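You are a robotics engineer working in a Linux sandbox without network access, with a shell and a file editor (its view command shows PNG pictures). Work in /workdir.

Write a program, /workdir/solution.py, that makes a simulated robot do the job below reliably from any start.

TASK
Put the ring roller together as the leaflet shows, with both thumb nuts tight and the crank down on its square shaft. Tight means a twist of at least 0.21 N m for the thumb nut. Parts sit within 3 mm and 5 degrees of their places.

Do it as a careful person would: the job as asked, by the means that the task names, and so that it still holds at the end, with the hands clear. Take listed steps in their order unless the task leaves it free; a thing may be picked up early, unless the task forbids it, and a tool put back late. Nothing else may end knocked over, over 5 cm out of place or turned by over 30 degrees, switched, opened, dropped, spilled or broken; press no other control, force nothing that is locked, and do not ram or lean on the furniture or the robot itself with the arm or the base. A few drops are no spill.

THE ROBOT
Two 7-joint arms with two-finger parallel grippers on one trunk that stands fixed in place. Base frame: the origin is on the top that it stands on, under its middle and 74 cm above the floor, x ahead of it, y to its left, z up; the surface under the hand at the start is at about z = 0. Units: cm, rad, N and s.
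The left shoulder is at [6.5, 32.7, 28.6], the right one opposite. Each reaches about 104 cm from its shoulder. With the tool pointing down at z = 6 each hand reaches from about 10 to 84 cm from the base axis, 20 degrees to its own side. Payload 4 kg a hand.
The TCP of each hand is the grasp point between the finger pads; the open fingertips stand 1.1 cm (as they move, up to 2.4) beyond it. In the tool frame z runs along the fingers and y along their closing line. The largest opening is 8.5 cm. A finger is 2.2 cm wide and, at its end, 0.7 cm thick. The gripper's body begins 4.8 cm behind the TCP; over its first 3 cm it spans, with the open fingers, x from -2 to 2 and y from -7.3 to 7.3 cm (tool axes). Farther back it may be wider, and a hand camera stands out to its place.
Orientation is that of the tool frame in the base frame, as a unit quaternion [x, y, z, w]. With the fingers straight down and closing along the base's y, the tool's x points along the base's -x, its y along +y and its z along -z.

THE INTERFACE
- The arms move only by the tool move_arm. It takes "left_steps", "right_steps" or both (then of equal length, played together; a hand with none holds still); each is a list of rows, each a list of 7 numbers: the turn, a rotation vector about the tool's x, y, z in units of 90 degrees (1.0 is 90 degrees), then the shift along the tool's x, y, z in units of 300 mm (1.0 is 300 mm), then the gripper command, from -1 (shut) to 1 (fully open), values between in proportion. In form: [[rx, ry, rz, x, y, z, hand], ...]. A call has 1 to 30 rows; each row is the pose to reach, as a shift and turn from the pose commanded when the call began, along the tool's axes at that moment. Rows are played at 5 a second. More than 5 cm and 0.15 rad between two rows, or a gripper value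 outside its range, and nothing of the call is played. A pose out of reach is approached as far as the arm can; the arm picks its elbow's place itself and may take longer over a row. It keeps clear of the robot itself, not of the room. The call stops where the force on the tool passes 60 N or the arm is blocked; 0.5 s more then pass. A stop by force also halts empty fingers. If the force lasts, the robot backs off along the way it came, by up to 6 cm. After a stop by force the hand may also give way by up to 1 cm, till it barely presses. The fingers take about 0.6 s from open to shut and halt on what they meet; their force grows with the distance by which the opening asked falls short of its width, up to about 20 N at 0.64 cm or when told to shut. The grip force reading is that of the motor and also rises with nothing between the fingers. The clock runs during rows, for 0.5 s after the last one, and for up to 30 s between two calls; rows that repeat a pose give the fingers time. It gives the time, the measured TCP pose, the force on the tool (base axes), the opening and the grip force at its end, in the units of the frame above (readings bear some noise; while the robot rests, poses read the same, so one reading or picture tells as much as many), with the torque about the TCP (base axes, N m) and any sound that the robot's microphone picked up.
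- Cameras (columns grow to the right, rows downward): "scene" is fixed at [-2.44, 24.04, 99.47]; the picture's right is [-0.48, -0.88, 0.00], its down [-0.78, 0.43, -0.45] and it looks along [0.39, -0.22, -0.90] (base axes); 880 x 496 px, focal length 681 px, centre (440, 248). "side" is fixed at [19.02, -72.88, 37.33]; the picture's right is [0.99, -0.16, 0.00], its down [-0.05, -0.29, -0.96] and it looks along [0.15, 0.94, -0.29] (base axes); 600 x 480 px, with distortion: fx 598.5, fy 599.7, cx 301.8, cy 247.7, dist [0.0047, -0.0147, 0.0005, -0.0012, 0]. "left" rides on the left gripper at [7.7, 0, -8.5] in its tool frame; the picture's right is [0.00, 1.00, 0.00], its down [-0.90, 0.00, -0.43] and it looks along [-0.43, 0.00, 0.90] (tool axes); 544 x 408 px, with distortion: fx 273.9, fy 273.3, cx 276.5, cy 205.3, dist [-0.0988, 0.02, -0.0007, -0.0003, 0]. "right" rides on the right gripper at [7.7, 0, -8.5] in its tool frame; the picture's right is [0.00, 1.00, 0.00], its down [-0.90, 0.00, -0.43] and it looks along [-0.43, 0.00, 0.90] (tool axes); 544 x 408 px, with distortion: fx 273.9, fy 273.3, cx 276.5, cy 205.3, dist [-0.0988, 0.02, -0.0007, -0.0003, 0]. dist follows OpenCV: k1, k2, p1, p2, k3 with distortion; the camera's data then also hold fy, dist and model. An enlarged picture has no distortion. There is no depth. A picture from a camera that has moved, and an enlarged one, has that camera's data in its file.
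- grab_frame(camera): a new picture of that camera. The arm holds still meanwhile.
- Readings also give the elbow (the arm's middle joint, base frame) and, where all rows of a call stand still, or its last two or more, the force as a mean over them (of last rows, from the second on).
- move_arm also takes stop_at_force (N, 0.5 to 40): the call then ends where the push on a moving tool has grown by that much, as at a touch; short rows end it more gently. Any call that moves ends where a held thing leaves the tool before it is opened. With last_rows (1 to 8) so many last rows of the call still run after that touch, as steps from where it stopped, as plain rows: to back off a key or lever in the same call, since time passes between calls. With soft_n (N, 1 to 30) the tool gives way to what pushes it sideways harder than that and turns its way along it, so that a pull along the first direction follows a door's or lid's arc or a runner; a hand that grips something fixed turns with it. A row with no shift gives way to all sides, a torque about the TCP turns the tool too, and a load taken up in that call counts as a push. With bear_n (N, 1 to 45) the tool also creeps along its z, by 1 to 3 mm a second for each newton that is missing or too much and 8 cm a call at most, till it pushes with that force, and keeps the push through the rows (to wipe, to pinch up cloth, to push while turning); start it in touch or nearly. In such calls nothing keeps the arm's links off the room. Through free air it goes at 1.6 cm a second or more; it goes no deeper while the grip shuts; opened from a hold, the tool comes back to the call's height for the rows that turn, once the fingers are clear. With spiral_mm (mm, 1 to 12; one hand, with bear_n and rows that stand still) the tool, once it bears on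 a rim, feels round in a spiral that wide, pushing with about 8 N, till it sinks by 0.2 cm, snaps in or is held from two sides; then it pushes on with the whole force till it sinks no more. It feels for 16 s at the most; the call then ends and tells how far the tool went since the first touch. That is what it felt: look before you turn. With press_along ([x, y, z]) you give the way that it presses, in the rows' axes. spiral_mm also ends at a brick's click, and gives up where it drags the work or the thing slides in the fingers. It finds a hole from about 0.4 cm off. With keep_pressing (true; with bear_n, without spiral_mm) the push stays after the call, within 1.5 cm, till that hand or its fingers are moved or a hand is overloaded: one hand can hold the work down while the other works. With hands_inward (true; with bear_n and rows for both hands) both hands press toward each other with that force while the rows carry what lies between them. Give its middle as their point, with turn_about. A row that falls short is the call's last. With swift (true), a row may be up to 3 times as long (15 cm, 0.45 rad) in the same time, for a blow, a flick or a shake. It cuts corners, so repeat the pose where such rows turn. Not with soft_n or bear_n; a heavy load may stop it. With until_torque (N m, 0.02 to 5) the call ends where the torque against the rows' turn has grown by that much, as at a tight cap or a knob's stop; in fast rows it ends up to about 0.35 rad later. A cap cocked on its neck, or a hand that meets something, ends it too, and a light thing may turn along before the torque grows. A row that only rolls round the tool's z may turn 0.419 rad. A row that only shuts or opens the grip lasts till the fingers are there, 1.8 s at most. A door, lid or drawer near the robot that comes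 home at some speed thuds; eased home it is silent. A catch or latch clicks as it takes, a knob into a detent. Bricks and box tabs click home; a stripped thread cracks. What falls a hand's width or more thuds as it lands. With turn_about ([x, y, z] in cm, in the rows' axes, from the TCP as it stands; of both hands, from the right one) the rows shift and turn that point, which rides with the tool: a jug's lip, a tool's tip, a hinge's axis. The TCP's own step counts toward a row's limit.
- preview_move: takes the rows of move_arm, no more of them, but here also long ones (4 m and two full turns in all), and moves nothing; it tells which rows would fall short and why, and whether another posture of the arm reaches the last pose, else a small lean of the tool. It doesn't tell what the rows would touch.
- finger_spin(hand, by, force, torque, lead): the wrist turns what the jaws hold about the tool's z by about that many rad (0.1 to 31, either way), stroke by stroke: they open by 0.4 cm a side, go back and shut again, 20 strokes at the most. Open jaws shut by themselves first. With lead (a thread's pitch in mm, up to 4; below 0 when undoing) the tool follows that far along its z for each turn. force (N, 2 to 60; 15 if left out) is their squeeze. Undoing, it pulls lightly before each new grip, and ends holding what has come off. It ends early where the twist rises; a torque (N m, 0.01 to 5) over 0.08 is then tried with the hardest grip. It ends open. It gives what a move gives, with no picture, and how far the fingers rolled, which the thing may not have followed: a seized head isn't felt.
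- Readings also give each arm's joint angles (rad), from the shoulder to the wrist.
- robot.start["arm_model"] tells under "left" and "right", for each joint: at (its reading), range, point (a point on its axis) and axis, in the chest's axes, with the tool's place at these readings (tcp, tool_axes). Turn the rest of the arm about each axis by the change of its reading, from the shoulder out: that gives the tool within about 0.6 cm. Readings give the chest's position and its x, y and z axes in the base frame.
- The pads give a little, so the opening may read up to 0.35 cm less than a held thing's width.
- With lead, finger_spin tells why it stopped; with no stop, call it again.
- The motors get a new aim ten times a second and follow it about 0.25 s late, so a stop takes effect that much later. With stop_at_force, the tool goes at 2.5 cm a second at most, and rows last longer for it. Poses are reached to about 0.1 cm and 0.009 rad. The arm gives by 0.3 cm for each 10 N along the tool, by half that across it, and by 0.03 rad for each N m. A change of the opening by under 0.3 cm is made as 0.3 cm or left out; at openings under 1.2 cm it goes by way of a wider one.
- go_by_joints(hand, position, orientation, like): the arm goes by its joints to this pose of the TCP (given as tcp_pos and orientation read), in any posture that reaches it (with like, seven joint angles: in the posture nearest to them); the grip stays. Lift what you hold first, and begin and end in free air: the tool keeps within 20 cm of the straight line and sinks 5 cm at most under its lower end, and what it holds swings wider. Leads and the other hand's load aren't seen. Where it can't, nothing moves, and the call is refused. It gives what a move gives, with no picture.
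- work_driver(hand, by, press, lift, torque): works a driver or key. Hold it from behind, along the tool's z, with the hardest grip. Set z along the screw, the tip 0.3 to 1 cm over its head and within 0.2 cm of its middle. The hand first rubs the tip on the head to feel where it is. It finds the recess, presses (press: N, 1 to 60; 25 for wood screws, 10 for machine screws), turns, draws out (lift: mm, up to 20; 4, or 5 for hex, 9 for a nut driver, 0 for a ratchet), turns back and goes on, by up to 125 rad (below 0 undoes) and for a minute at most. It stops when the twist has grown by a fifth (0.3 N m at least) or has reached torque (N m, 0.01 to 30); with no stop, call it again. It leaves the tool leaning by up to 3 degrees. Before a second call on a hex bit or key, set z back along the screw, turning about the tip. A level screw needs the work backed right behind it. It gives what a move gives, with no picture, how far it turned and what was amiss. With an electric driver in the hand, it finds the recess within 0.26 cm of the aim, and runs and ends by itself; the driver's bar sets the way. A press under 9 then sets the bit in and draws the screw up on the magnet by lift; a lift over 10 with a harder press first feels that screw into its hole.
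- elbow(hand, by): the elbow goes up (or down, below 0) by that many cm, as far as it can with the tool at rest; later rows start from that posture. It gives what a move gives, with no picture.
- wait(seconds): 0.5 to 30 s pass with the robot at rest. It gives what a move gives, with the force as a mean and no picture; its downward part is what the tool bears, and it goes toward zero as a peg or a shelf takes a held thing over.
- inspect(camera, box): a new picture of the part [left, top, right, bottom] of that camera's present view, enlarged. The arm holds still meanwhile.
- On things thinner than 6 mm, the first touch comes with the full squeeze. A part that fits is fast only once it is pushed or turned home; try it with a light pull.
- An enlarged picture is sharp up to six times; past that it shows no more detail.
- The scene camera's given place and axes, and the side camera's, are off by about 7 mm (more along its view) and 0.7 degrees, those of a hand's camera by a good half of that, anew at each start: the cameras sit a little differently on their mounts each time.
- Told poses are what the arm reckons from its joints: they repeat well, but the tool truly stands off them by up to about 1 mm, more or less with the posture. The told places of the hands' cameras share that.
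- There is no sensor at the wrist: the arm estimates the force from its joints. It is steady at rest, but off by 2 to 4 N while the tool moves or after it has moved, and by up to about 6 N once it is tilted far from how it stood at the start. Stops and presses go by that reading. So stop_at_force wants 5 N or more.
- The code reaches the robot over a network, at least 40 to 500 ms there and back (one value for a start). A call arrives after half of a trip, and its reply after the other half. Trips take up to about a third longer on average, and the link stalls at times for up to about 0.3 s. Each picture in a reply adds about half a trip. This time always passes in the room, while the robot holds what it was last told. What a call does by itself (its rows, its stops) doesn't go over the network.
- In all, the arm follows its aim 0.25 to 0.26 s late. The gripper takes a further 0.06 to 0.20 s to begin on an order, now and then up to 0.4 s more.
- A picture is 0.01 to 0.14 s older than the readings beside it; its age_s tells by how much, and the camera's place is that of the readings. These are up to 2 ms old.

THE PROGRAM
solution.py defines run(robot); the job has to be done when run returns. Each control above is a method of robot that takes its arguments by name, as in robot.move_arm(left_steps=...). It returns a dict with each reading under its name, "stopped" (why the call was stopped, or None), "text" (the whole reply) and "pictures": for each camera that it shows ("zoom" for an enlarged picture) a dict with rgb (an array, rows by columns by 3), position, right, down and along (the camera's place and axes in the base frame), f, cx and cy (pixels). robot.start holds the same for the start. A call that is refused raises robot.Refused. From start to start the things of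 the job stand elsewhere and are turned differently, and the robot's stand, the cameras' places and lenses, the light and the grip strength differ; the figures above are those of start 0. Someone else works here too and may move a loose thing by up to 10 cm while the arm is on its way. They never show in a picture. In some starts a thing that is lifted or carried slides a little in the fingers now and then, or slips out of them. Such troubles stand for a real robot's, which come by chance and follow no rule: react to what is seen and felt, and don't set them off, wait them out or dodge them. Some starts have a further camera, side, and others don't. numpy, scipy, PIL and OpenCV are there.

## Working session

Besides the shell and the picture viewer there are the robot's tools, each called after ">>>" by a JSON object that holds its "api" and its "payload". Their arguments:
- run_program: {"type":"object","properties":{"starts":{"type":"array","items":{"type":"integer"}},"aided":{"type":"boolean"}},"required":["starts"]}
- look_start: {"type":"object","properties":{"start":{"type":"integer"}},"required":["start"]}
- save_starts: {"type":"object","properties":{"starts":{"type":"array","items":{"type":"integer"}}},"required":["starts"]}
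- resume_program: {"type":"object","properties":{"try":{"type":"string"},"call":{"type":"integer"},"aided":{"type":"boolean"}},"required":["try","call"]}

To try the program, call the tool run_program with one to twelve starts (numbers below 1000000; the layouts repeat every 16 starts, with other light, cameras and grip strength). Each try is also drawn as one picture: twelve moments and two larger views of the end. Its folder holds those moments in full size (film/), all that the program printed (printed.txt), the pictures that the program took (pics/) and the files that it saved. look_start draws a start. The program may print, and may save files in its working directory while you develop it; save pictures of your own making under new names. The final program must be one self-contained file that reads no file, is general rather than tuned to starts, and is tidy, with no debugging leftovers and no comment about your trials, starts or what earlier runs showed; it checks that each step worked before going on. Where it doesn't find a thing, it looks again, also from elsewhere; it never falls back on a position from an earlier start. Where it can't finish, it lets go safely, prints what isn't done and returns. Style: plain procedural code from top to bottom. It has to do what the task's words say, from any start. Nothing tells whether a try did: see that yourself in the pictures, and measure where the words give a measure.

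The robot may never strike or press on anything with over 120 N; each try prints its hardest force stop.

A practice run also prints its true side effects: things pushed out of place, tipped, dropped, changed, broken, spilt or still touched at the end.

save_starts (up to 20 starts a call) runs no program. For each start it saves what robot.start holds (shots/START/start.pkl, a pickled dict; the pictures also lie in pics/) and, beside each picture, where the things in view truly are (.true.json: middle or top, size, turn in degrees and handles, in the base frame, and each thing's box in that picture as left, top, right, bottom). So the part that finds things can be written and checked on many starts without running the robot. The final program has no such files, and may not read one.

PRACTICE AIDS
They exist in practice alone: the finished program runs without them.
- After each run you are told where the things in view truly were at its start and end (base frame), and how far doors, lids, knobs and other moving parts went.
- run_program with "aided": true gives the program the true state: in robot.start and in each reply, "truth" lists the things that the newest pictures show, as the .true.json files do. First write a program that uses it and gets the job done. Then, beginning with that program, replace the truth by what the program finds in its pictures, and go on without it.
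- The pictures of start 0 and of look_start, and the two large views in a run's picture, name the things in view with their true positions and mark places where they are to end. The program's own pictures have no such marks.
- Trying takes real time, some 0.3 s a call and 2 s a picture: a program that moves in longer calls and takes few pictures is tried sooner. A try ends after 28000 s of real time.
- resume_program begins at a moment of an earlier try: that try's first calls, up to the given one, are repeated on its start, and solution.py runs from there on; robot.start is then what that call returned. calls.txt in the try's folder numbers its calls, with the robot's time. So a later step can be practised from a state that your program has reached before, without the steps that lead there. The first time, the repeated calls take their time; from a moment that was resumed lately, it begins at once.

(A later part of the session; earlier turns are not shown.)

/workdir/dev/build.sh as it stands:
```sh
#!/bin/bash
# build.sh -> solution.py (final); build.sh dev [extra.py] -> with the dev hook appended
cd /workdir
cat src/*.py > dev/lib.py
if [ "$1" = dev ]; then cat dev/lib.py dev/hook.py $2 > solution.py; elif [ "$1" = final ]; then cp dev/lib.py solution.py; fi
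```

```bash
cd /workdir && cat src/70_survey.py src/80_plan.py
```

```text
# ---------------------------------------------------------------- looking round

def without(things, *left_out):
    return [thing for thing in things if not any(thing is other for other in left_out)]


def loose(world, name):
    return [thing for thing in world["things"] if thing["kind"] == name and not thing["seated"]]


def seated(world, name):
    return next(thing for thing in world["things"] if thing["kind"] == name and thing["seated"])


def notice(world, view, target=None):
    """Brings what is known up to date with a view: measures things anew, forgets those gone, adds new ones."""
    for thing in [thing for thing in world["things"] if thing["kind"] in KINDS and not thing["seated"]]:
        others = without(world["things"], thing)
        before = sighting(view, thing["kind"], thing["place"], others)
        if before["share"] < 0.5:
            continue
        there = paint_match(view, thing["shape"], thing["place"], in_line(view, thing["shape"], thing["place"], others)) > 0.35
        sharper = before["scale"] * before["share"] > 1.2 * thing["scale"] * thing["share"]
        if thing is not target and there and not sharper:
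            continue
        seen = settle(view, thing["kind"], thing["place"], others)
        if seen["quality"] > (0.58 if thing is target else FOUND):
            thing.update(seen)
        elif before["share"] > 0.7 or thing is target:
            world["things"] = others
    world["things"] += search(view, SMALL_PAINTS, world["things"])


def scan(world, camera, paints):
    """Looks at all this camera sees, and then closely at each patch of these paints that nothing explains."""
    whole = look(world, camera)
    world["things"] = [thing for thing in world["things"] if thing["seated"] or thing["kind"] not in PARTS
                       or sighting(whole, thing["kind"], thing["place"], without(world["things"], thing))["share"] < 0.7
                       or paint_match(whole, thing["shape"], thing["place"], without(world["things"], thing)) > 0.15]
    looked = []
    for paint in paints:
        for _ in range(7):
            if not any(missing(world, name) for name, kind in KINDS.items() if kind["paint"] == paint):
                break
            points = [on_level(whole, box[:2] + box[2:] / 2, 1.5) for box in patches(whole, paint, world["things"])]
            points = [point for point in points if all(norm(point - earlier) > 4 for earlier in looked)]
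            if not points:
                break
            looked.append(min(points, key=lambda point: norm(point - world["plate"][:3, 3])))
            notice(world, look(world, camera, looked[-1], 11))


def missing(world, name):
    sure = [thing for thing in world["things"] if thing["kind"] == name and (thing["seated"] or thing["quality"] > 0.56)]
    return len(sure) < KINDS[name]["count"]


def viewpoints(world, hand, target, distance):
    """Costs and tool places, free of all things, from which the hand's camera looks down on the target."""
    places = []
    for degrees, lean in product(range(0, 360, 15), (0, 20, -20)):
        tool = turn("z", degrees) @ DOWN @ turn("y", lean)
        camera = tool @ world["mount"][hand]
        places.append(pose(target - carried(camera, (0, -0.15 * distance, distance))) @ tool)
    heights, = height_map(world["things"], [3.0], feet(world))
    costs = strain(world, hand, places) + np.array([tilt(place @ DOWN) / 15 for place in places])
    return [(cost, place) for cost, place in zip(costs, places) if cost < np.inf and sunk(heights, place, hand_points(OPEN)) < -3]


def effort(world, hand, places):
    """A cost for getting this hand to these places from where the arms are."""
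    change = np.abs(joints(world, hand, places) - joints(world, hand, tool_place(world, hand)))
    return 0.2 * change.max(1) + 0.1 * change[:, 0] + 0.5 * world["parked"][hand]


def look_from_above(world, target, distance):
    """Takes the handier camera over the target; returns its hand, or None."""
    options = [(cost + effort(world, hand, place)[0], hand, place)
               for hand in HANDS for cost, place in viewpoints(world, hand, target, distance)]
    if not options:
        return None
    _, hand, place = min(options, key=lambda option: option[0])
    set_grip(world, hand, OPEN)
    travel(world, hand, place)
    return hand


SEARCH_POINTS = tuple(np.array([x, y, 0.0]) for x, y in ((20, -45), (18, 0), (20, 45), (42, 35), (42, -35), (10, -16), (10, 16),
                                                        (45, 0), (40, 62), (40, -62)))


def survey(world, names):
    """Looks for the things of these kinds, from the mast and then with the hands, until all are known."""
    for point in (None,) + SEARCH_POINTS:
        paints = [paint for paint in SMALL_PAINTS if any(KINDS[name]["paint"] == paint and missing(world, name) for name in names)]
        if not paints:
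            return
        if point is None:
            park_both(world)
            scan(world, "scene", SMALL_PAINTS)
        else:
            hand = look_from_above(world, point, 42)
            if hand:
                scan(world, hand, paints)


def find_bench(world):
    """Finds the leaflet and, roughly, the base plate."""
    views = [look(world, "scene")]
    for point in SEARCH_POINTS:
        world["things"] = [find_leaflet(views)]
        plates = search(views[-1], ["green"], world["things"])
        if plates:
            plate = best_of(plates)
            world["things"].append(dict(plate, seated=True))
            world["plate"] = pose((*plate["place"][:2, 3], 0)) @ turn("z", heading(plate["place"]))
            return True
        hand = look_from_above(world, point, 48)
        views += [look(world, hand)] if hand else []
    return False


def plate_in(world, view, spread):
    others = without(world["things"], seated(world, "plate"))
    return measure(view, "plate", world["plate"], spread, others, (FROM_AFAR, BY_EDGES))


def calibrate(world):
    """Measures the plate from two sides with each hand, and so its place and how each camera really sits."""
    shots = []
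    for hand in sorted(HANDS, key=lambda hand: -norm(world["shoulder"][hand] - world["plate"][:3, 3])):
        options = viewpoints(world, hand, world["plate"][:3, 3], 33)
        pairs = [(first_cost + second_cost + effort(world, hand, first)[0] + 2 * first[:3, 0] @ second[:3, 0], first, second)
                 for (first_cost, first), (second_cost, second) in product(options, options)]
        for place in min(pairs, key=lambda pair: pair[0])[1:] if pairs else ():
            travel(world, hand, place)
            view = look(world, hand, world["plate"][:3, 3], 13.5)
            plate = plate_in(world, view, (0.02, 0.02, 0.1, 2, 2, 0.6))
            if plate["quality"] > FOUND:
                shots.append((hand, view["told"], inv(view["place"]) @ plate["place"]))

    def unpack(values):
        return pose((*values[:2], 0)) @ turn("z", values[2]), dict(zip(HANDS, (twist(values[3:9]), twist(values[9:]))))

    def misfit(values):
        plate, errors = unpack(values)
        gaps = [untwist(inv(plate) @ told @ errors[hand] @ seen) / np.repeat([0.002, 0.04], 3) for hand, told, seen in shots]
        return np.concatenate(gaps + [values[3:] / np.tile(np.repeat([0.008, 0.4], 3), 2)])

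    if len(shots) < 2:
        return False
    start = np.r_[world["plate"][:2, 3], heading(world["plate"]), np.zeros(12)]
    world["plate"], errors = unpack(least_squares(misfit, start).x)
    world["mount_error"].update(errors)
    park_both(world)
    view = look(world, "scene", world["plate"][:3, 3], 15)
    plate = plate_in(world, view, (0.008, 0.008, 0.02, 2, 2, 1.5))
    shift = world["plate"] @ inv(plate["place"]) if plate["quality"] > FOUND else pose()
    world["mount_error"]["scene"] = inv(view["told"]) @ shift @ view["told"]
    leaflet, plate = world["things"]
    leaflet["place"], plate["place"] = shift @ leaflet["place"], world["plate"]
    return True


def wake(robot):
    """What is known at the start."""
    start = robot.start
    world = dict(robot=robot, reading=start, things=[], held=None, balked=[], parked=dict.fromkeys(HANDS, False),
                 grip=dict.fromkeys(HANDS, 1.0), lens={}, mount={}, mount_error={}, table_colour={})
    chest = pose(start["chest position"], np.transpose(start["chest axes"]))
    world["shoulder"] = {hand: carried(chest, (*start["arm_model"][hand]["point"][0][:2], 0)) for hand in HANDS}
    for camera, picture in start["pictures"].items():
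        carrier = tool_place(world, camera) if camera in HANDS else pose()
        world["lens"][camera], world["mount_error"][camera] = lens_of(picture), pose()
        world["mount"][camera] = inv(carrier) @ camera_place(picture)
    return world


def clear_view(world):
    """Lifts both hands above all things and swings them out to the sides."""
    for hand in HANDS:
        tool = tool_place(world, hand)
        move(world, hand, [raised(tool, max(33 - tool[2, 3], 0.1))])
        park(world, hand)


# ---------------------------------------------------------------- choosing a grasp

ALL_ROUND = tuple(range(0, 360, 15))
HOVER = pose((0, 0, -7))
LETTING_GO = 0.9
ROOMS = (dict(margin=1.2, slack=2.0, cost=0.0), dict(margin=0.6, slack=1.4, cost=0.7), dict(margin=0.2, slack=0.9, cost=2.0))


def grips(point, width, reach, yaws, pitches, cost=0.0, roll=0):
    """Grasps with the pads' middle line on this point of a part and the fingertips that far beyond it."""
    tip = pose((0, 0, reach - fingertip(width)))
    return [dict(tool=pose(point) @ turn("x", roll) @ turn("z", yaw) @ DOWN @ turn("y", pitch) @ tip, width=width, cost=cost)
            for yaw, pitch in product(yaws, pitches)]


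def upper_side(thing):
    """For a round part that lies on its side, the direction about its axis that points up; else None."""
    up = thing["place"][2, :3]
    return np.degrees(np.arctan2(up[1], up[0])) if thing["kind"] in ROUND_PARTS and abs(up[2]) < 0.95 else None


def grasps_for(thing):
    """The ways of holding a part: the tool's place in the part's frame, the width held, and a cost."""
    name, side = thing["kind"], upper_side(thing)
    if name == "bridge":
        return (grips((3, 0, 0.5), 3.2, 0.35, (0, 180), [0]) + grips((4.2, 0, 0.5), 3.2, 0.35, (0, 180), [0], 2)
                + grips((3.6, 0, 0.7), 3.2, 0.15, (0, 180), (-20, 20), 2)
                + [grasp for y in (-3, 3) for grasp in grips((0, y, 0.5), 3.0, 0.35, (90, 270), [0], 4)])
    if name == "crank":
        return ([grasp for x, reach in product((3, 4, 5, 6, 7), (1.2, 0.7, 0.4))
                 for grasp in grips((x, 0, 2.8), 1.75, reach, (0, 180), range(-30, 31, 15), abs(x - 4.5) / 2 + 1.2 - reach)]
                + [grasp for x, roll in product((3, 4.5, 6), (-90, 90))
                   for grasp in grips((x, 0, 2.8), 0.76, 0.7, (0, 180), (-20, 0, 20), 1 + abs(x - 4.5) / 2, roll)]
                + grips((10.05, 0, 6), 2.28, 0.3, (90, 270), (-60, -45, -30, 30, 45, 60), 5))
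    if side is not None:
        yaws, pitches = (side, side + 180), range(-135, 136, 15)
    else:
        yaws, pitches = ALL_ROUND, (-15, 0, 15, 30, 45) if tilt(thing["place"]) < 90 else (-150, -135, 180)
    width, holds = dict(bush=(2.0, [(2.1, 1.3, 0), (2.1, 0.35, 2)]), roller=(5.0, [(1.5, 1.3, 0), (1.5, 0.8, 0.5)]),
                        drive=(5.0, [(3.3, 1.3, 0), (3.3, 0.7, 0.3)]), nut=(3.0, [(0.95, 0.75, 0), (1.1, 0.25, 1)]))[name]
    return [grasp for height, reach, cost in holds for grasp in grips((0, 0, height), width, reach, yaws, pitches, cost)]


def room_maps(world, things):
    return height_map(things, [room["margin"] for room in ROOMS], feet(world))


def room_at(maps, place, width, widest):
    """A cost for how little room the hand has at this place, and the opening that it has room for."""
    for heights, room in zip(maps, ROOMS):
        opened = min(width + min(room["slack"], widest), OPEN)
        if all(sunk(heights, place, hand_points(each)) < -0.08 for each in (opened, width + 0.5)):
            return room["cost"], opened
    return np.inf, None


def hardship(world, hand, places):
    """A cost for having the tool at and over these places: strain, lean, and likeness to places it has failed to reach."""
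    costs = np.max([strain(world, hand, each) for each in (places, places @ HOVER, raised(places, 9))], axis=0)
    lean = np.degrees(np.arccos(np.clip(-places[:, 2, 2], -1, 1)))
    costs += lean / 22 + 5 * ramp(lean, 50, 80)
    for failed in (place for which, place in world["balked"] if which == hand):
        costs += 15 * ramp(-norm((places - failed)[:, :3] * (2, 2, 2, 0.1), axis=(1, 2)), -2.5, 0)
    return costs


def best_plan(world, thing, grasps, goals, hands=HANDS):
    """The cheapest hand, grasp and goal for taking a part to one of the goals (cost, place), or None."""
    tools = np.array([grasp["tool"] for grasp in grasps]).reshape(-1, 4, 4)
    starts, ends = thing["place"] @ tools, np.array([place for _, place in goals]).reshape(1, -1, 4, 4) @ tools[:, None]
    rows, columns = np.nonzero((starts[:, 2, 2, None] < 0.2) & (ends[..., 2, 2] < 0.2))
    if not len(rows):
        return None
    ends, costs = ends[rows, columns], []
    for hand in hands:
        taking = hardship(world, hand, starts) + effort(world, hand, starts) + [grasp["cost"] for grasp in grasps]
        carrying = 0.3 * np.abs(joints(world, hand, ends) - joints(world, hand, starts)[rows]).max(1)
        costs.append(taking[rows] + carrying + hardship(world, hand, ends) + np.array([cost for cost, _ in goals])[columns])
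    costs, maps = np.array(costs), room_maps(world, without(world["things"], thing))
    best, least, rooms = None, np.inf, {}
    for side, k in zip(*np.unravel_index(np.argsort(costs, axis=None), costs.shape)):
        if costs[side, k] >= least:
            break
        row, grasp = rows[k], grasps[rows[k]]
        if row not in rooms:
            rooms[row] = (0, OPEN) if thing is world["held"] else room_at(maps, starts[row], grasp["width"], OPEN)
            if rooms[row][1] and touches(thing["shape"], carried(grasp["tool"], hand_points(rooms[row][1])), 0.3):
                rooms[row] = (0 if thing is world["held"] else np.inf), None
        cost = costs[side, k] + rooms[row][0]
        if cost < least:
            cost += room_at(maps, ends[k], grasp["width"], LETTING_GO)[0]
        if cost < least:
            least = cost
            best = dict(cost=cost, hand=hands[side], grasp=grasp["tool"], width=grasp["width"], opening=rooms[row][1],
                        goal=goals[columns[k]][1])
    return best


def stretch(world, hand, spots):
    """A cost for spots too near this hand's shoulder, or too far from it, for the tool to stand upright there."""
    distance = norm(spots - world["shoulder"][hand][:2], axis=-1)
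    return 8 * (ramp(-distance, -31, -24) + ramp(distance, 62, 72))


def free_goals(world, thing):
    """Goals for setting a part down, upright if it can be, on bare table among the other things."""
    name = thing["kind"]
    heights, = height_map(without(world["things"], thing), [thing["shape"]["radius"] + 2.5], feet(world))
    bounds = ConvexHull([middle_of(other)[:2] for other in world["things"] if other["kind"] != "leaflet"]
                        + list(carried(world["plate"], ring(21, 0))[:, :2])).equations
    spots = np.array(list(product(range(14, 54, 2), range(-60, 61, 2))))
    spots = spots[((spots @ bounds[:, :2].T + bounds[:, 2]).max(1) < 2) & (pick_pixels(heights, (spots - MAP_CORNER) / MAP_CELL) == 0)]
    space = np.min([norm(spots - foot, axis=1) for foot in feet(world)], axis=0)
    onward = np.min([stretch(world, hand, spots) + stretch(world, hand, carried(world["plate"], (-3, 0, 0))[:2]) for hand in HANDS], axis=0)
    costs = norm(spots - middle_of(thing)[:2], axis=1) / 25 + onward + 3 * ramp(-space, -20, -10) + 3 * ramp(spots[:, 0], 42, 56)
    stances = [stance @ turn("z", -(upper_side(thing) or 0)) for stance, _ in KINDS[name]["stances"]]
    stances = [(tilt(stance) / 12, stance) for stance in stances[:1] + (stances[2:4] if name == "crank" else stances[1:2])]
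    if thing is world["held"]:
        stances.append((25, resting(name, pose(rotation=thing["place"][:3, :3]))))
    goals = []
    while len(spots) and len(goals) < 48 * len(stances):
        spot = spots[costs.argmin()]
        goals += [(costs.min() + cost, pose((*spot, 0)) @ turn("z", yaw) @ stance)
                  for yaw, (cost, stance) in product(ALL_ROUND[::2], stances)]
        far = norm(spots - spot, axis=1) > 10
        spots, costs = spots[far], costs[far]
    return goals


def covers(thing, shape, place):
    """Whether a thing stands over any of this shape at this place."""
    heights, = height_map([thing], [0.2])
    return sunk(heights, place, shape["marks"][:, :3]) > 0.3
```

```bash
cd /workdir && cat src/90_steps.py
```

```text
# ---------------------------------------------------------------- handling parts

def known(world, thing):
    return any(thing is other for other in world["things"])


def reach_for(world, thing, plan):
    """Takes the open hand to where it hovers over its grasp on a part; False if it doesn't get there."""
    hand, tool = plan["hand"], thing["place"] @ plan["grasp"]
    set_grip(world, hand, plan["opening"])
    if travel(world, hand, tool @ HOVER):
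        return True
    world["balked"].append((hand, tool))
    return False


def close_on(world, thing, plan):
    """Goes in on a part from where the hand hovers and grips it; False, with the hand drawn back, if it isn't there."""
    hand, tool = plan["hand"], thing["place"] @ plan["grasp"]
    set_grip(world, hand, plan["opening"])
    if move(world, hand, [tool @ HOVER, tool], stop_at_force=12):
        grip(world, hand, 0)
        if abs(opening(world, hand) - plan["width"] + 0.1) < 0.4:
            world["things"], world["held"] = without(world["things"], thing), dict(thing, **plan)
            return True
        grip(world, hand, plan["opening"])
    else:
        world["balked"].append((hand, tool))
    move(world, hand, [tool_place(world, hand) @ HOVER], 3)
    return False


def pick(world, thing, planner):
    """Takes hold of a part as the planner says, after a close look at it."""
    plan = planner(thing)
    for _ in range(4):
        if not plan:
            return False
        hand, hover = plan["hand"], thing["place"] @ plan["grasp"] @ HOVER
        if not reach_for(world, thing, plan):
            plan = planner(thing)
            continue
        notice(world, look(world, hand, middle_of(thing), thing["shape"]["radius"] + 3), thing)
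        if not known(world, thing):
            notice(world, look(world, hand))
            return False
        plan = planner(thing)
        if plan and plan["hand"] == hand:
            change = untwist(inv(hover) @ thing["place"] @ plan["grasp"] @ HOVER)
            if norm(change[:3]) < 0.3 and norm(change[3:]) < 2.5:
                return close_on(world, thing, plan)
    return False


def still_held(world):
    """Whether the fingers, given time to shut, still have the part between them."""
    held = world["held"]
    grip(world, held["hand"], 0)
    if opening(world, held["hand"]) < 0.5 * held["width"]:
        world["held"] = None
        set_grip(world, held["hand"], OPEN)
    return world["held"] is not None


def held_place(world):
    return tool_place(world, world["held"]["hand"]) @ inv(world["held"]["grasp"])


def measure_held(world):
    """Measures anew how the part sits in the fingers; False if it can't be made out."""
    held = world["held"]
    hand, name, shape = held["hand"], held["kind"], held["shape"]
    tool = tool_place(world, hand)
    view = look(world, hand, carried(held_place(world), shape["middle"]), shape["radius"] + 0.8)

    def tried(degrees, spread, stages):
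        place = tool @ pose((0, 0, 1.5)) @ turn("y", degrees) @ pose((0, 0, -1.5)) @ inv(held["grasp"])
        return sighting(view, name, fit(view, shape, place, spread, stages, world["things"], tool[:3, :3]), world["things"])

    seen = tried(0, (0.01, 0.015, 0.015, 0.15, 0.08, 0.12), FINE)
    for degrees in (0, -20, 20, -45, 45):
        slid = best_of([tried(degrees, (0.02, 0.2, 0.04, 0.8, 0.1, 0.8), way + FINE[1:]) for way in (BY_PAINT, BY_EDGES)])
        seen = slid if slid["quality"] > seen["quality"] + 0.04 else seen
        if seen["quality"] > 0.68:
            break
    if seen["quality"] > FOUND:
        held["grasp"] = inv(seen["place"]) @ tool
    held["place"] = held_place(world)
    return seen["quality"] > FOUND


def carry(world, place):
    """Takes the held part over the things to a place in free air; False if it doesn't get there."""
    held = world["held"]
    if fly(world, held["hand"], place @ held["grasp"]):
        return True
    if still_held(world):
        world["balked"].append((held["hand"], place @ held["grasp"]))
    return False


def let_go(world):
    held, world["held"] = world["held"], None
    grip(world, held["hand"], opening(world, held["hand"]) + LETTING_GO + 0.1)
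    move(world, held["hand"], [tool_place(world, held["hand"]) @ HOVER], 3)


def set_down(world):
    """Puts the held part on a free piece of the table."""
    for _ in range(3):
        held = world["held"]
        if not held:
            return
        held["place"] = held_place(world)
        grasp = dict(tool=held["grasp"], width=held["width"], cost=0)
        plan = best_plan(world, held, [grasp], free_goals(world, held), [held["hand"]])
        if plan and carry(world, raised(plan["goal"], 3)):
            measure_held(world)
            move(world, held["hand"], [raised(plan["goal"], height) @ held["grasp"] for height in (2, 0)], stop_at_force=8)
            break
    if world["held"]:
        thing = dict(held, place=held_place(world))
        let_go(world)
        world["things"].append(thing)
        notice(world, look(world, held["hand"], middle_of(thing), thing["shape"]["radius"] + 4), thing)


def set_aside(world, thing):
    """Moves a part to where it is out of the way and easy to take; False if no hand can."""
    def planner(thing):
        return best_plan(world, thing, grasps_for(thing), free_goals(world, thing))

    if not planner(thing):
        return False
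    if pick(world, thing, planner):
        set_down(world)
    return True


# ---------------------------------------------------------------- putting it together

STEPS = ([("bush", pose((*at, PLATE_TOP))) for at in POSTS] + [("roller", pose((*at, 2.3))) for at in POSTS]
         + [("drive", pose((*SHAFT, 0.5))), ("bridge", pose((-3, 0, 5.5)))] + [("nut", pose((*at, 6.5))) for at in POSTS]
         + [("crank", pose((*SHAFT, 6.55)) @ turn("z", -90))])
ENTRY = dict(bush=5.45, roller=5.15, drive=1.5, bridge=3.9, nut=0.95, crank=2.9)
THREAD_LEAD = 0.15
TIGHT = 0.3


def seat_goals(world, name, seat):
    """The places at which a part would be on its seat, with a cost for those that leave the crank to be turned."""
    place = world["plate"] @ seat
    if name == "bridge":
        return [(0, place)]
    if name == "crank":
        square = (heading(inv(place) @ seated(world, "drive")["place"]) + 45) % 90 - 45
        return [(3 * (yaw != 0), place @ turn("z", square + yaw)) for yaw in (0, 90, 180, 270)]
    return [(1.5 * (name == "drive" and yaw % 90 != 0), place @ turn("z", yaw)) for yaw in ALL_ROUND]


def read_square(world):
    """Looks how the drive roller's square stands."""
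    drive = seated(world, "drive")
    top = carried(drive["place"], (0, 0, 8))
    hand = look_from_above(world, top, 22)
    if hand:
        seen = measure(look(world, hand, top, 3), "drive", drive["place"], (0.005, 0.005, 0.5, 0.3, 0.3, 0.1),
                       without(world["things"], drive), [FINE])
        if seen["quality"] > FOUND:
            drive["place"] = drive["place"] @ turn("z", heading(inv(drive["place"]) @ seen["place"]))


def plate_shift(world, hand, part):
    """How far the plate seems off its place to this hand's camera, which is how far the arm is off here."""
    view = look(world, hand)
    others = without(world["things"], seated(world, "plate")) + [part]
    place = fit(view, SHAPES["plate"], world["plate"], (0.003, 0.003, 0.008, 0.25, 0.25, 0.15), FINE, others)
    return place @ inv(world["plate"]) if sighting(view, "plate", place, others)["quality"] > FOUND else pose()


def offset(goal, place):
    """How far a part is beside its goal, how far above it, and by how many degrees it leans."""
    error = inv(goal) @ place
    return norm(error[:2, 3]), error[2, 3], tilt(error)


def lower_onto_seat(world):
    """Lines the held part up over its seat and lowers it till it is down, or a nut till it is on its stud."""
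    held = world["held"]
    hand, name = held["hand"], held["kind"]
    entry, rest = ENTRY[name], ENTRY[name] * (name == "nut")
    for _ in range(3):
        if not carry(world, raised(held["goal"], entry + 2)) or not measure_held(world):
            return False
        goal = held["seat"] = plate_shift(world, hand, held) @ held["goal"]
        tool = goal @ held["grasp"]
        if room_at(room_maps(world, world["things"]), raised(tool, rest + 0.1), held["width"], LETTING_GO)[1] is None:
            return False
        move(world, hand, [raised(tool, entry + 0.4)], stop_at_force=10)
        move(world, hand, [raised(tool, rest - 0.1)], stop_at_force=10)
        for feeling in (False, True):
            if feeling:
                now = tool_place(world, hand)
                move(world, hand, [now], bear_n=15, spiral_mm=3, press_along=(-now[2, :3]).tolist())
            if not still_held(world):
                return False
            measure_held(world)
            beside, above, lean = offset(goal, held["place"])
            if beside < 0.25 and above < rest + 0.2 and lean < 4:
                return True
            if beside > 0.4 or lean > 6 or name == "nut":
                break
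        move(world, hand, [raised(tool_place(world, hand), max(entry + 1.5 - above, 1))], 2)
    return False


def stroke(world, hand, angle, advance=0.0):
    """Rolls the tool about its own axis by this many rad while it advances that far along it."""
    shares = np.linspace(0, 1, int(abs(angle) / 0.41) + 2)[1:]
    rows = [[0, 0, share * angle / (np.pi / 2), 0, 0, share * advance / 30, world["grip"][hand]] for share in shares]
    world["reading"] = world["robot"].move_arm(**{hand + "_steps": rows})


def screw_down(world):
    """Runs the held nut down its stud in long strokes and then tightens it; False if it doesn't get tight."""
    nut = world["held"]
    hand, wide = nut["hand"], nut["width"] + LETTING_GO
    grip(world, hand, wide)
    upright = turn("z", heading(tool_place(world, hand) @ DOWN)) @ DOWN
    move(world, hand, [pose(carried(nut["seat"], (0, 0, ENTRY["nut"] + 2.45))) @ upright])
    for _ in range(9):
        stroke(world, hand, float(np.clip(world["reading"][hand + "_joint angles"][6] - 2.0, -4.0, 0)))
        grip(world, hand, 0)
        if abs(opening(world, hand) - nut["width"]) > 0.4:
            return False
        stroke(world, hand, 4.0, 4.0 * THREAD_LEAD / (2 * np.pi))
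        grip(world, hand, wide)
    stroke(world, hand, -2.5)
    for torque in (TIGHT, TIGHT, TIGHT, 0.8 * TIGHT):
        world["reading"] = world["robot"].finger_spin(hand=hand, by=12, lead=10 * THREAD_LEAD, torque=torque)
        if "rose to the torque" in (world["reading"]["stopped"] or ""):
            return True
    return False


def confirm(world, part):
    """Looks whether a part that was let go sits at its goal, and notes it as seated or as loose."""
    hand, name, shape = part["hand"], part["kind"], part["shape"]
    goal = plate_shift(world, hand, dict(part, place=part["goal"])) @ part["goal"]
    view = look(world, hand, carried(goal, shape["middle"]), shape["radius"] + 1)
    seen = measure(view, name, goal, (0.02, 0.02, 0.3, 0.1, 0.1, 0.6), world["things"], (FINE, BY_EDGES, BY_PAINT))
    beside, above, lean = offset(goal, seen["place"])
    if seen["quality"] > FOUND and beside < 0.25 and above < 0.25 and lean < 4:
        world["things"].append(dict(seen, place=part["goal"] @ turn("z", heading(inv(goal) @ seen["place"])), seated=True))
        return True
    world["things"].append(seen)
    notice(world, view, seen)
    return False


def fit_part(world, name, seat):
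    """Finds a part of this kind, frees it, and puts it on the seat; False if that can't be done."""
    def planner(thing):
        grasps = [grasp for grasp in grasps_for(thing) if name != "nut" or grasp["tool"][2, 2] < -0.999]
        return best_plan(world, thing, grasps, seat_goals(world, name, seat))

    for _ in range(12):
        survey(world, [name])
        if not loose(world, name):
            return False
        if name == "crank":
            read_square(world)
        thing = best_of(loose(world, name))
        others = sorted((other for kind in PARTS for other in without(loose(world, kind), thing)),
                        key=lambda other: norm(middle_of(other) - middle_of(thing)))
        in_the_way = [other for other in others if covers(other, thing["shape"], world["plate"] @ seat)
                      or middle_of(other)[2] > middle_of(thing)[2] and covers(other, thing["shape"], thing["place"])]
        if in_the_way or not planner(thing):
            if not any(set_aside(world, other) for other in in_the_way or [thing] + others[:2]):
                return False
        elif pick(world, thing, planner):
            part = world["held"]
            if not lower_onto_seat(world):
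                set_down(world)
                continue
            tight = name != "nut" or screw_down(world)
            let_go(world)
            if confirm(world, part):
                return tight
    return False


def turn_crank(world):
    """Swings the seated crank round to where the leaflet shows it; False if that can't be done."""
    goal = world["plate"] @ STEPS[-1][1]
    for _ in range(5):
        crank = seated(world, "crank")
        angle = float(np.clip(heading(inv(crank["place"]) @ goal), -90, 90))
        if abs(angle) < 3:
            return True
        arc = [crank["place"] @ turn("z", degrees) for degrees in np.linspace(0, angle, 13)]
        plan = best_plan(world, crank, [grasp for grasp in grasps_for(crank) if grasp["tool"][2, 2] < -0.8], [(0, arc[-1])])
        if not plan:
            return False
        if reach_for(world, crank, plan) and close_on(world, crank, plan):
            part = world["held"]
            move(world, plan["hand"], [place @ plan["grasp"] for place in arc], stop_at_force=15)
            part["goal"] = crank["place"] @ turn("z", heading(inv(crank["place"]) @ held_place(world)))
            let_go(world)
            if not confirm(world, part) and not fit_part(world, *STEPS[-1]):
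                return False
    return False


def assemble(world):
    """Does the job; returns what is left undone."""
    clear_view(world)
    if not (find_bench(world) and calibrate(world)):
        return "everything, as the base plate was not found"
    survey(world, KINDS)
    for number, (name, seat) in enumerate(STEPS):
        if not fit_part(world, name, seat):
            return "fitting these parts: " + ", ".join(name for name, _ in STEPS[number:])
    return None if turn_crank(world) else "turning the crank to where the leaflet shows it"


def run(robot):
    world = wake(robot)
    undone = assemble(world)
    park_both(world)
    print("Not done: " + undone if undone else "The ring roller is put together.")
```

```bash
cd /workdir && echo '{}' > dev/cfg.json && dev/build.sh dev && python -c "import ast;ast.parse(open('solution.py').read())"
```

```text
(no output)
```

>>> {"api": "run_program", "payload": {"starts": [2,8], "aided": true}}

```text
start 2: the program ran to its end; ended at 782 s after 328 calls; force stops 0; side effects: none; picture: runs/011_start2/film.png
truly, at the start (base frame, cm): bronze bush middle [21.7, 37.2, 1.8], turned 38.0 degrees; grooved roller middle [6.2, 9.1, 1.5], turned -87.0 degrees; bronze bush middle [26.5, 31.7, 1.8], turned 1.0 degrees; grooved roller middle [45.2, 27.5, 1.5], turned 103.0 degrees; knurled drive roller middle [19.8, -35.9, 4.5], turned -39.0 degrees; bridge plate middle [29.2, -22.8, 0.5], turned -107.0 degrees; crank middle [39.4, -39.4, 2.9], turned 171.0 degrees; thumb nut middle [42.7, 12.5, 0.8], turned 67.0 degrees; thumb nut middle [35.1, 12.5, 0.8], turned 136.0 degrees; leaflet middle [62.3, -1.9, 13.3], turned -85.0 degrees; crank rest middle [40.5, -27.5, 1.8], turned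 -90.0 degrees; rolled steel ring middle [63.9, 42.9, 2.4], turned -79.0 degrees; rolled steel ring middle [64.0, 43.0, 0.8], turned -90.0 degrees; roller rest middle [27.5, -39.0, 1.1], turned -90.0 degrees
truly, at the end (base frame, cm): bronze bush middle [28.2, -8.5, 3.8], turned 71.0 degrees; grooved roller middle [28.2, 0.5, 3.8], turned -116.0 degrees; bronze bush middle [28.2, 0.5, 3.8], turned -74.0 degrees; grooved roller middle [28.2, -8.5, 3.8], turned 90.0 degrees; knurled drive roller middle [34.6, -4.0, 5.0], turned -2.0 degrees; bridge plate middle [31.6, -4.0, 6.0], turned -90.0 degrees; crank middle [34.4, -9.1, 10.3], turned -92.0 degrees; thumb nut middle [28.2, 0.5, 7.2], turned 137.0 degrees; thumb nut middle [28.2, -8.5, 7.2], turned -158.0 degrees; roller rest middle [27.5, -39.0, 1.1], turned -90.0 degrees
step 0 bush call 28 clock 56.0
step 1 bush call 44 clock 90.9
step 2 roller call 59 clock 112.5
step 3 roller call 74 clock 132.9
step 4 drive call 90 clock 162.2
step 5 bridge call 105 clock 182.8
step 6 nut call 120 clock 204.1
step 7 nut call 176 clock 393.9
step 8 crank call 233 clock 613.2
The ring roller is put together.
clock 781.6 real 2845

start 8: the program ran to its end; ended at 636 s after 345 calls; force stops 0; side effects: none; picture: runs/011_start8/film.png
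truly, at the start (base frame, cm): bronze bush middle [34.1, 28.8, 1.8], turned 80.0 degrees; grooved roller middle [17.8, 12.7, 1.5], turned 74.0 degrees; bronze bush middle [31.2, 39.0, 1.8], turned -43.0 degrees; grooved roller middle [48.3, 46.6, 1.5], turned -175.0 degrees; knurled drive roller middle [47.2, -33.6, 4.5], turned -25.0 degrees; bridge plate middle [28.5, -14.4, 0.5], turned -105.0 degrees; crank middle [38.7, -6.3, 2.9], turned -133.0 degrees; thumb nut middle [40.3, 19.4, 0.8], turned -25.0 degrees; thumb nut middle [17.0, 36.3, 0.8], turned -106.0 degrees; rolled steel ring middle [63.9, 52.9, 2.4], turned -79.0 degrees; rolled steel ring middle [64.0, 53.0, 0.8], turned -90.0 degrees; leaflet middle [60.2, 1.0, 13.3], turned -99.0 degrees; crank rest middle [40.5, -17.5, 1.8], turned -90.0 degrees
truly, at the end (base frame, cm): bronze bush middle [28.2, 10.5, 3.8], turned 125.0 degrees; grooved roller middle [28.2, 10.4, 3.8], turned 58.0 degrees; bronze bush middle [28.2, 1.5, 3.8], turned -55.0 degrees; grooved roller middle [28.1, 1.6, 3.8], turned 152.0 degrees; knurled drive roller middle [34.6, 5.9, 5.0], turned -20.0 degrees; bridge plate middle [31.5, 6.0, 6.0], turned -90.0 degrees; crank middle [32.5, 0.4, 10.8], turned -110.0 degrees; thumb nut middle [28.2, 1.5, 7.2], turned 106.0 degrees; thumb nut middle [28.2, 10.5, 7.2], turned -83.0 degrees
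step 0 bush call 31 clock 52.1
step 1 bush call 47 clock 83.8
step 2 roller call 62 clock 103.7
step 3 roller call 77 clock 122.0
step 4 drive call 94 clock 153.9
step 5 bridge call 120 clock 196.2
step 6 nut call 135 clock 214.4
step 7 nut call 201 clock 360.7
step 8 crank call 256 clock 480.0
Not done: fitting these parts: crank
clock 635.5 real 2333
```

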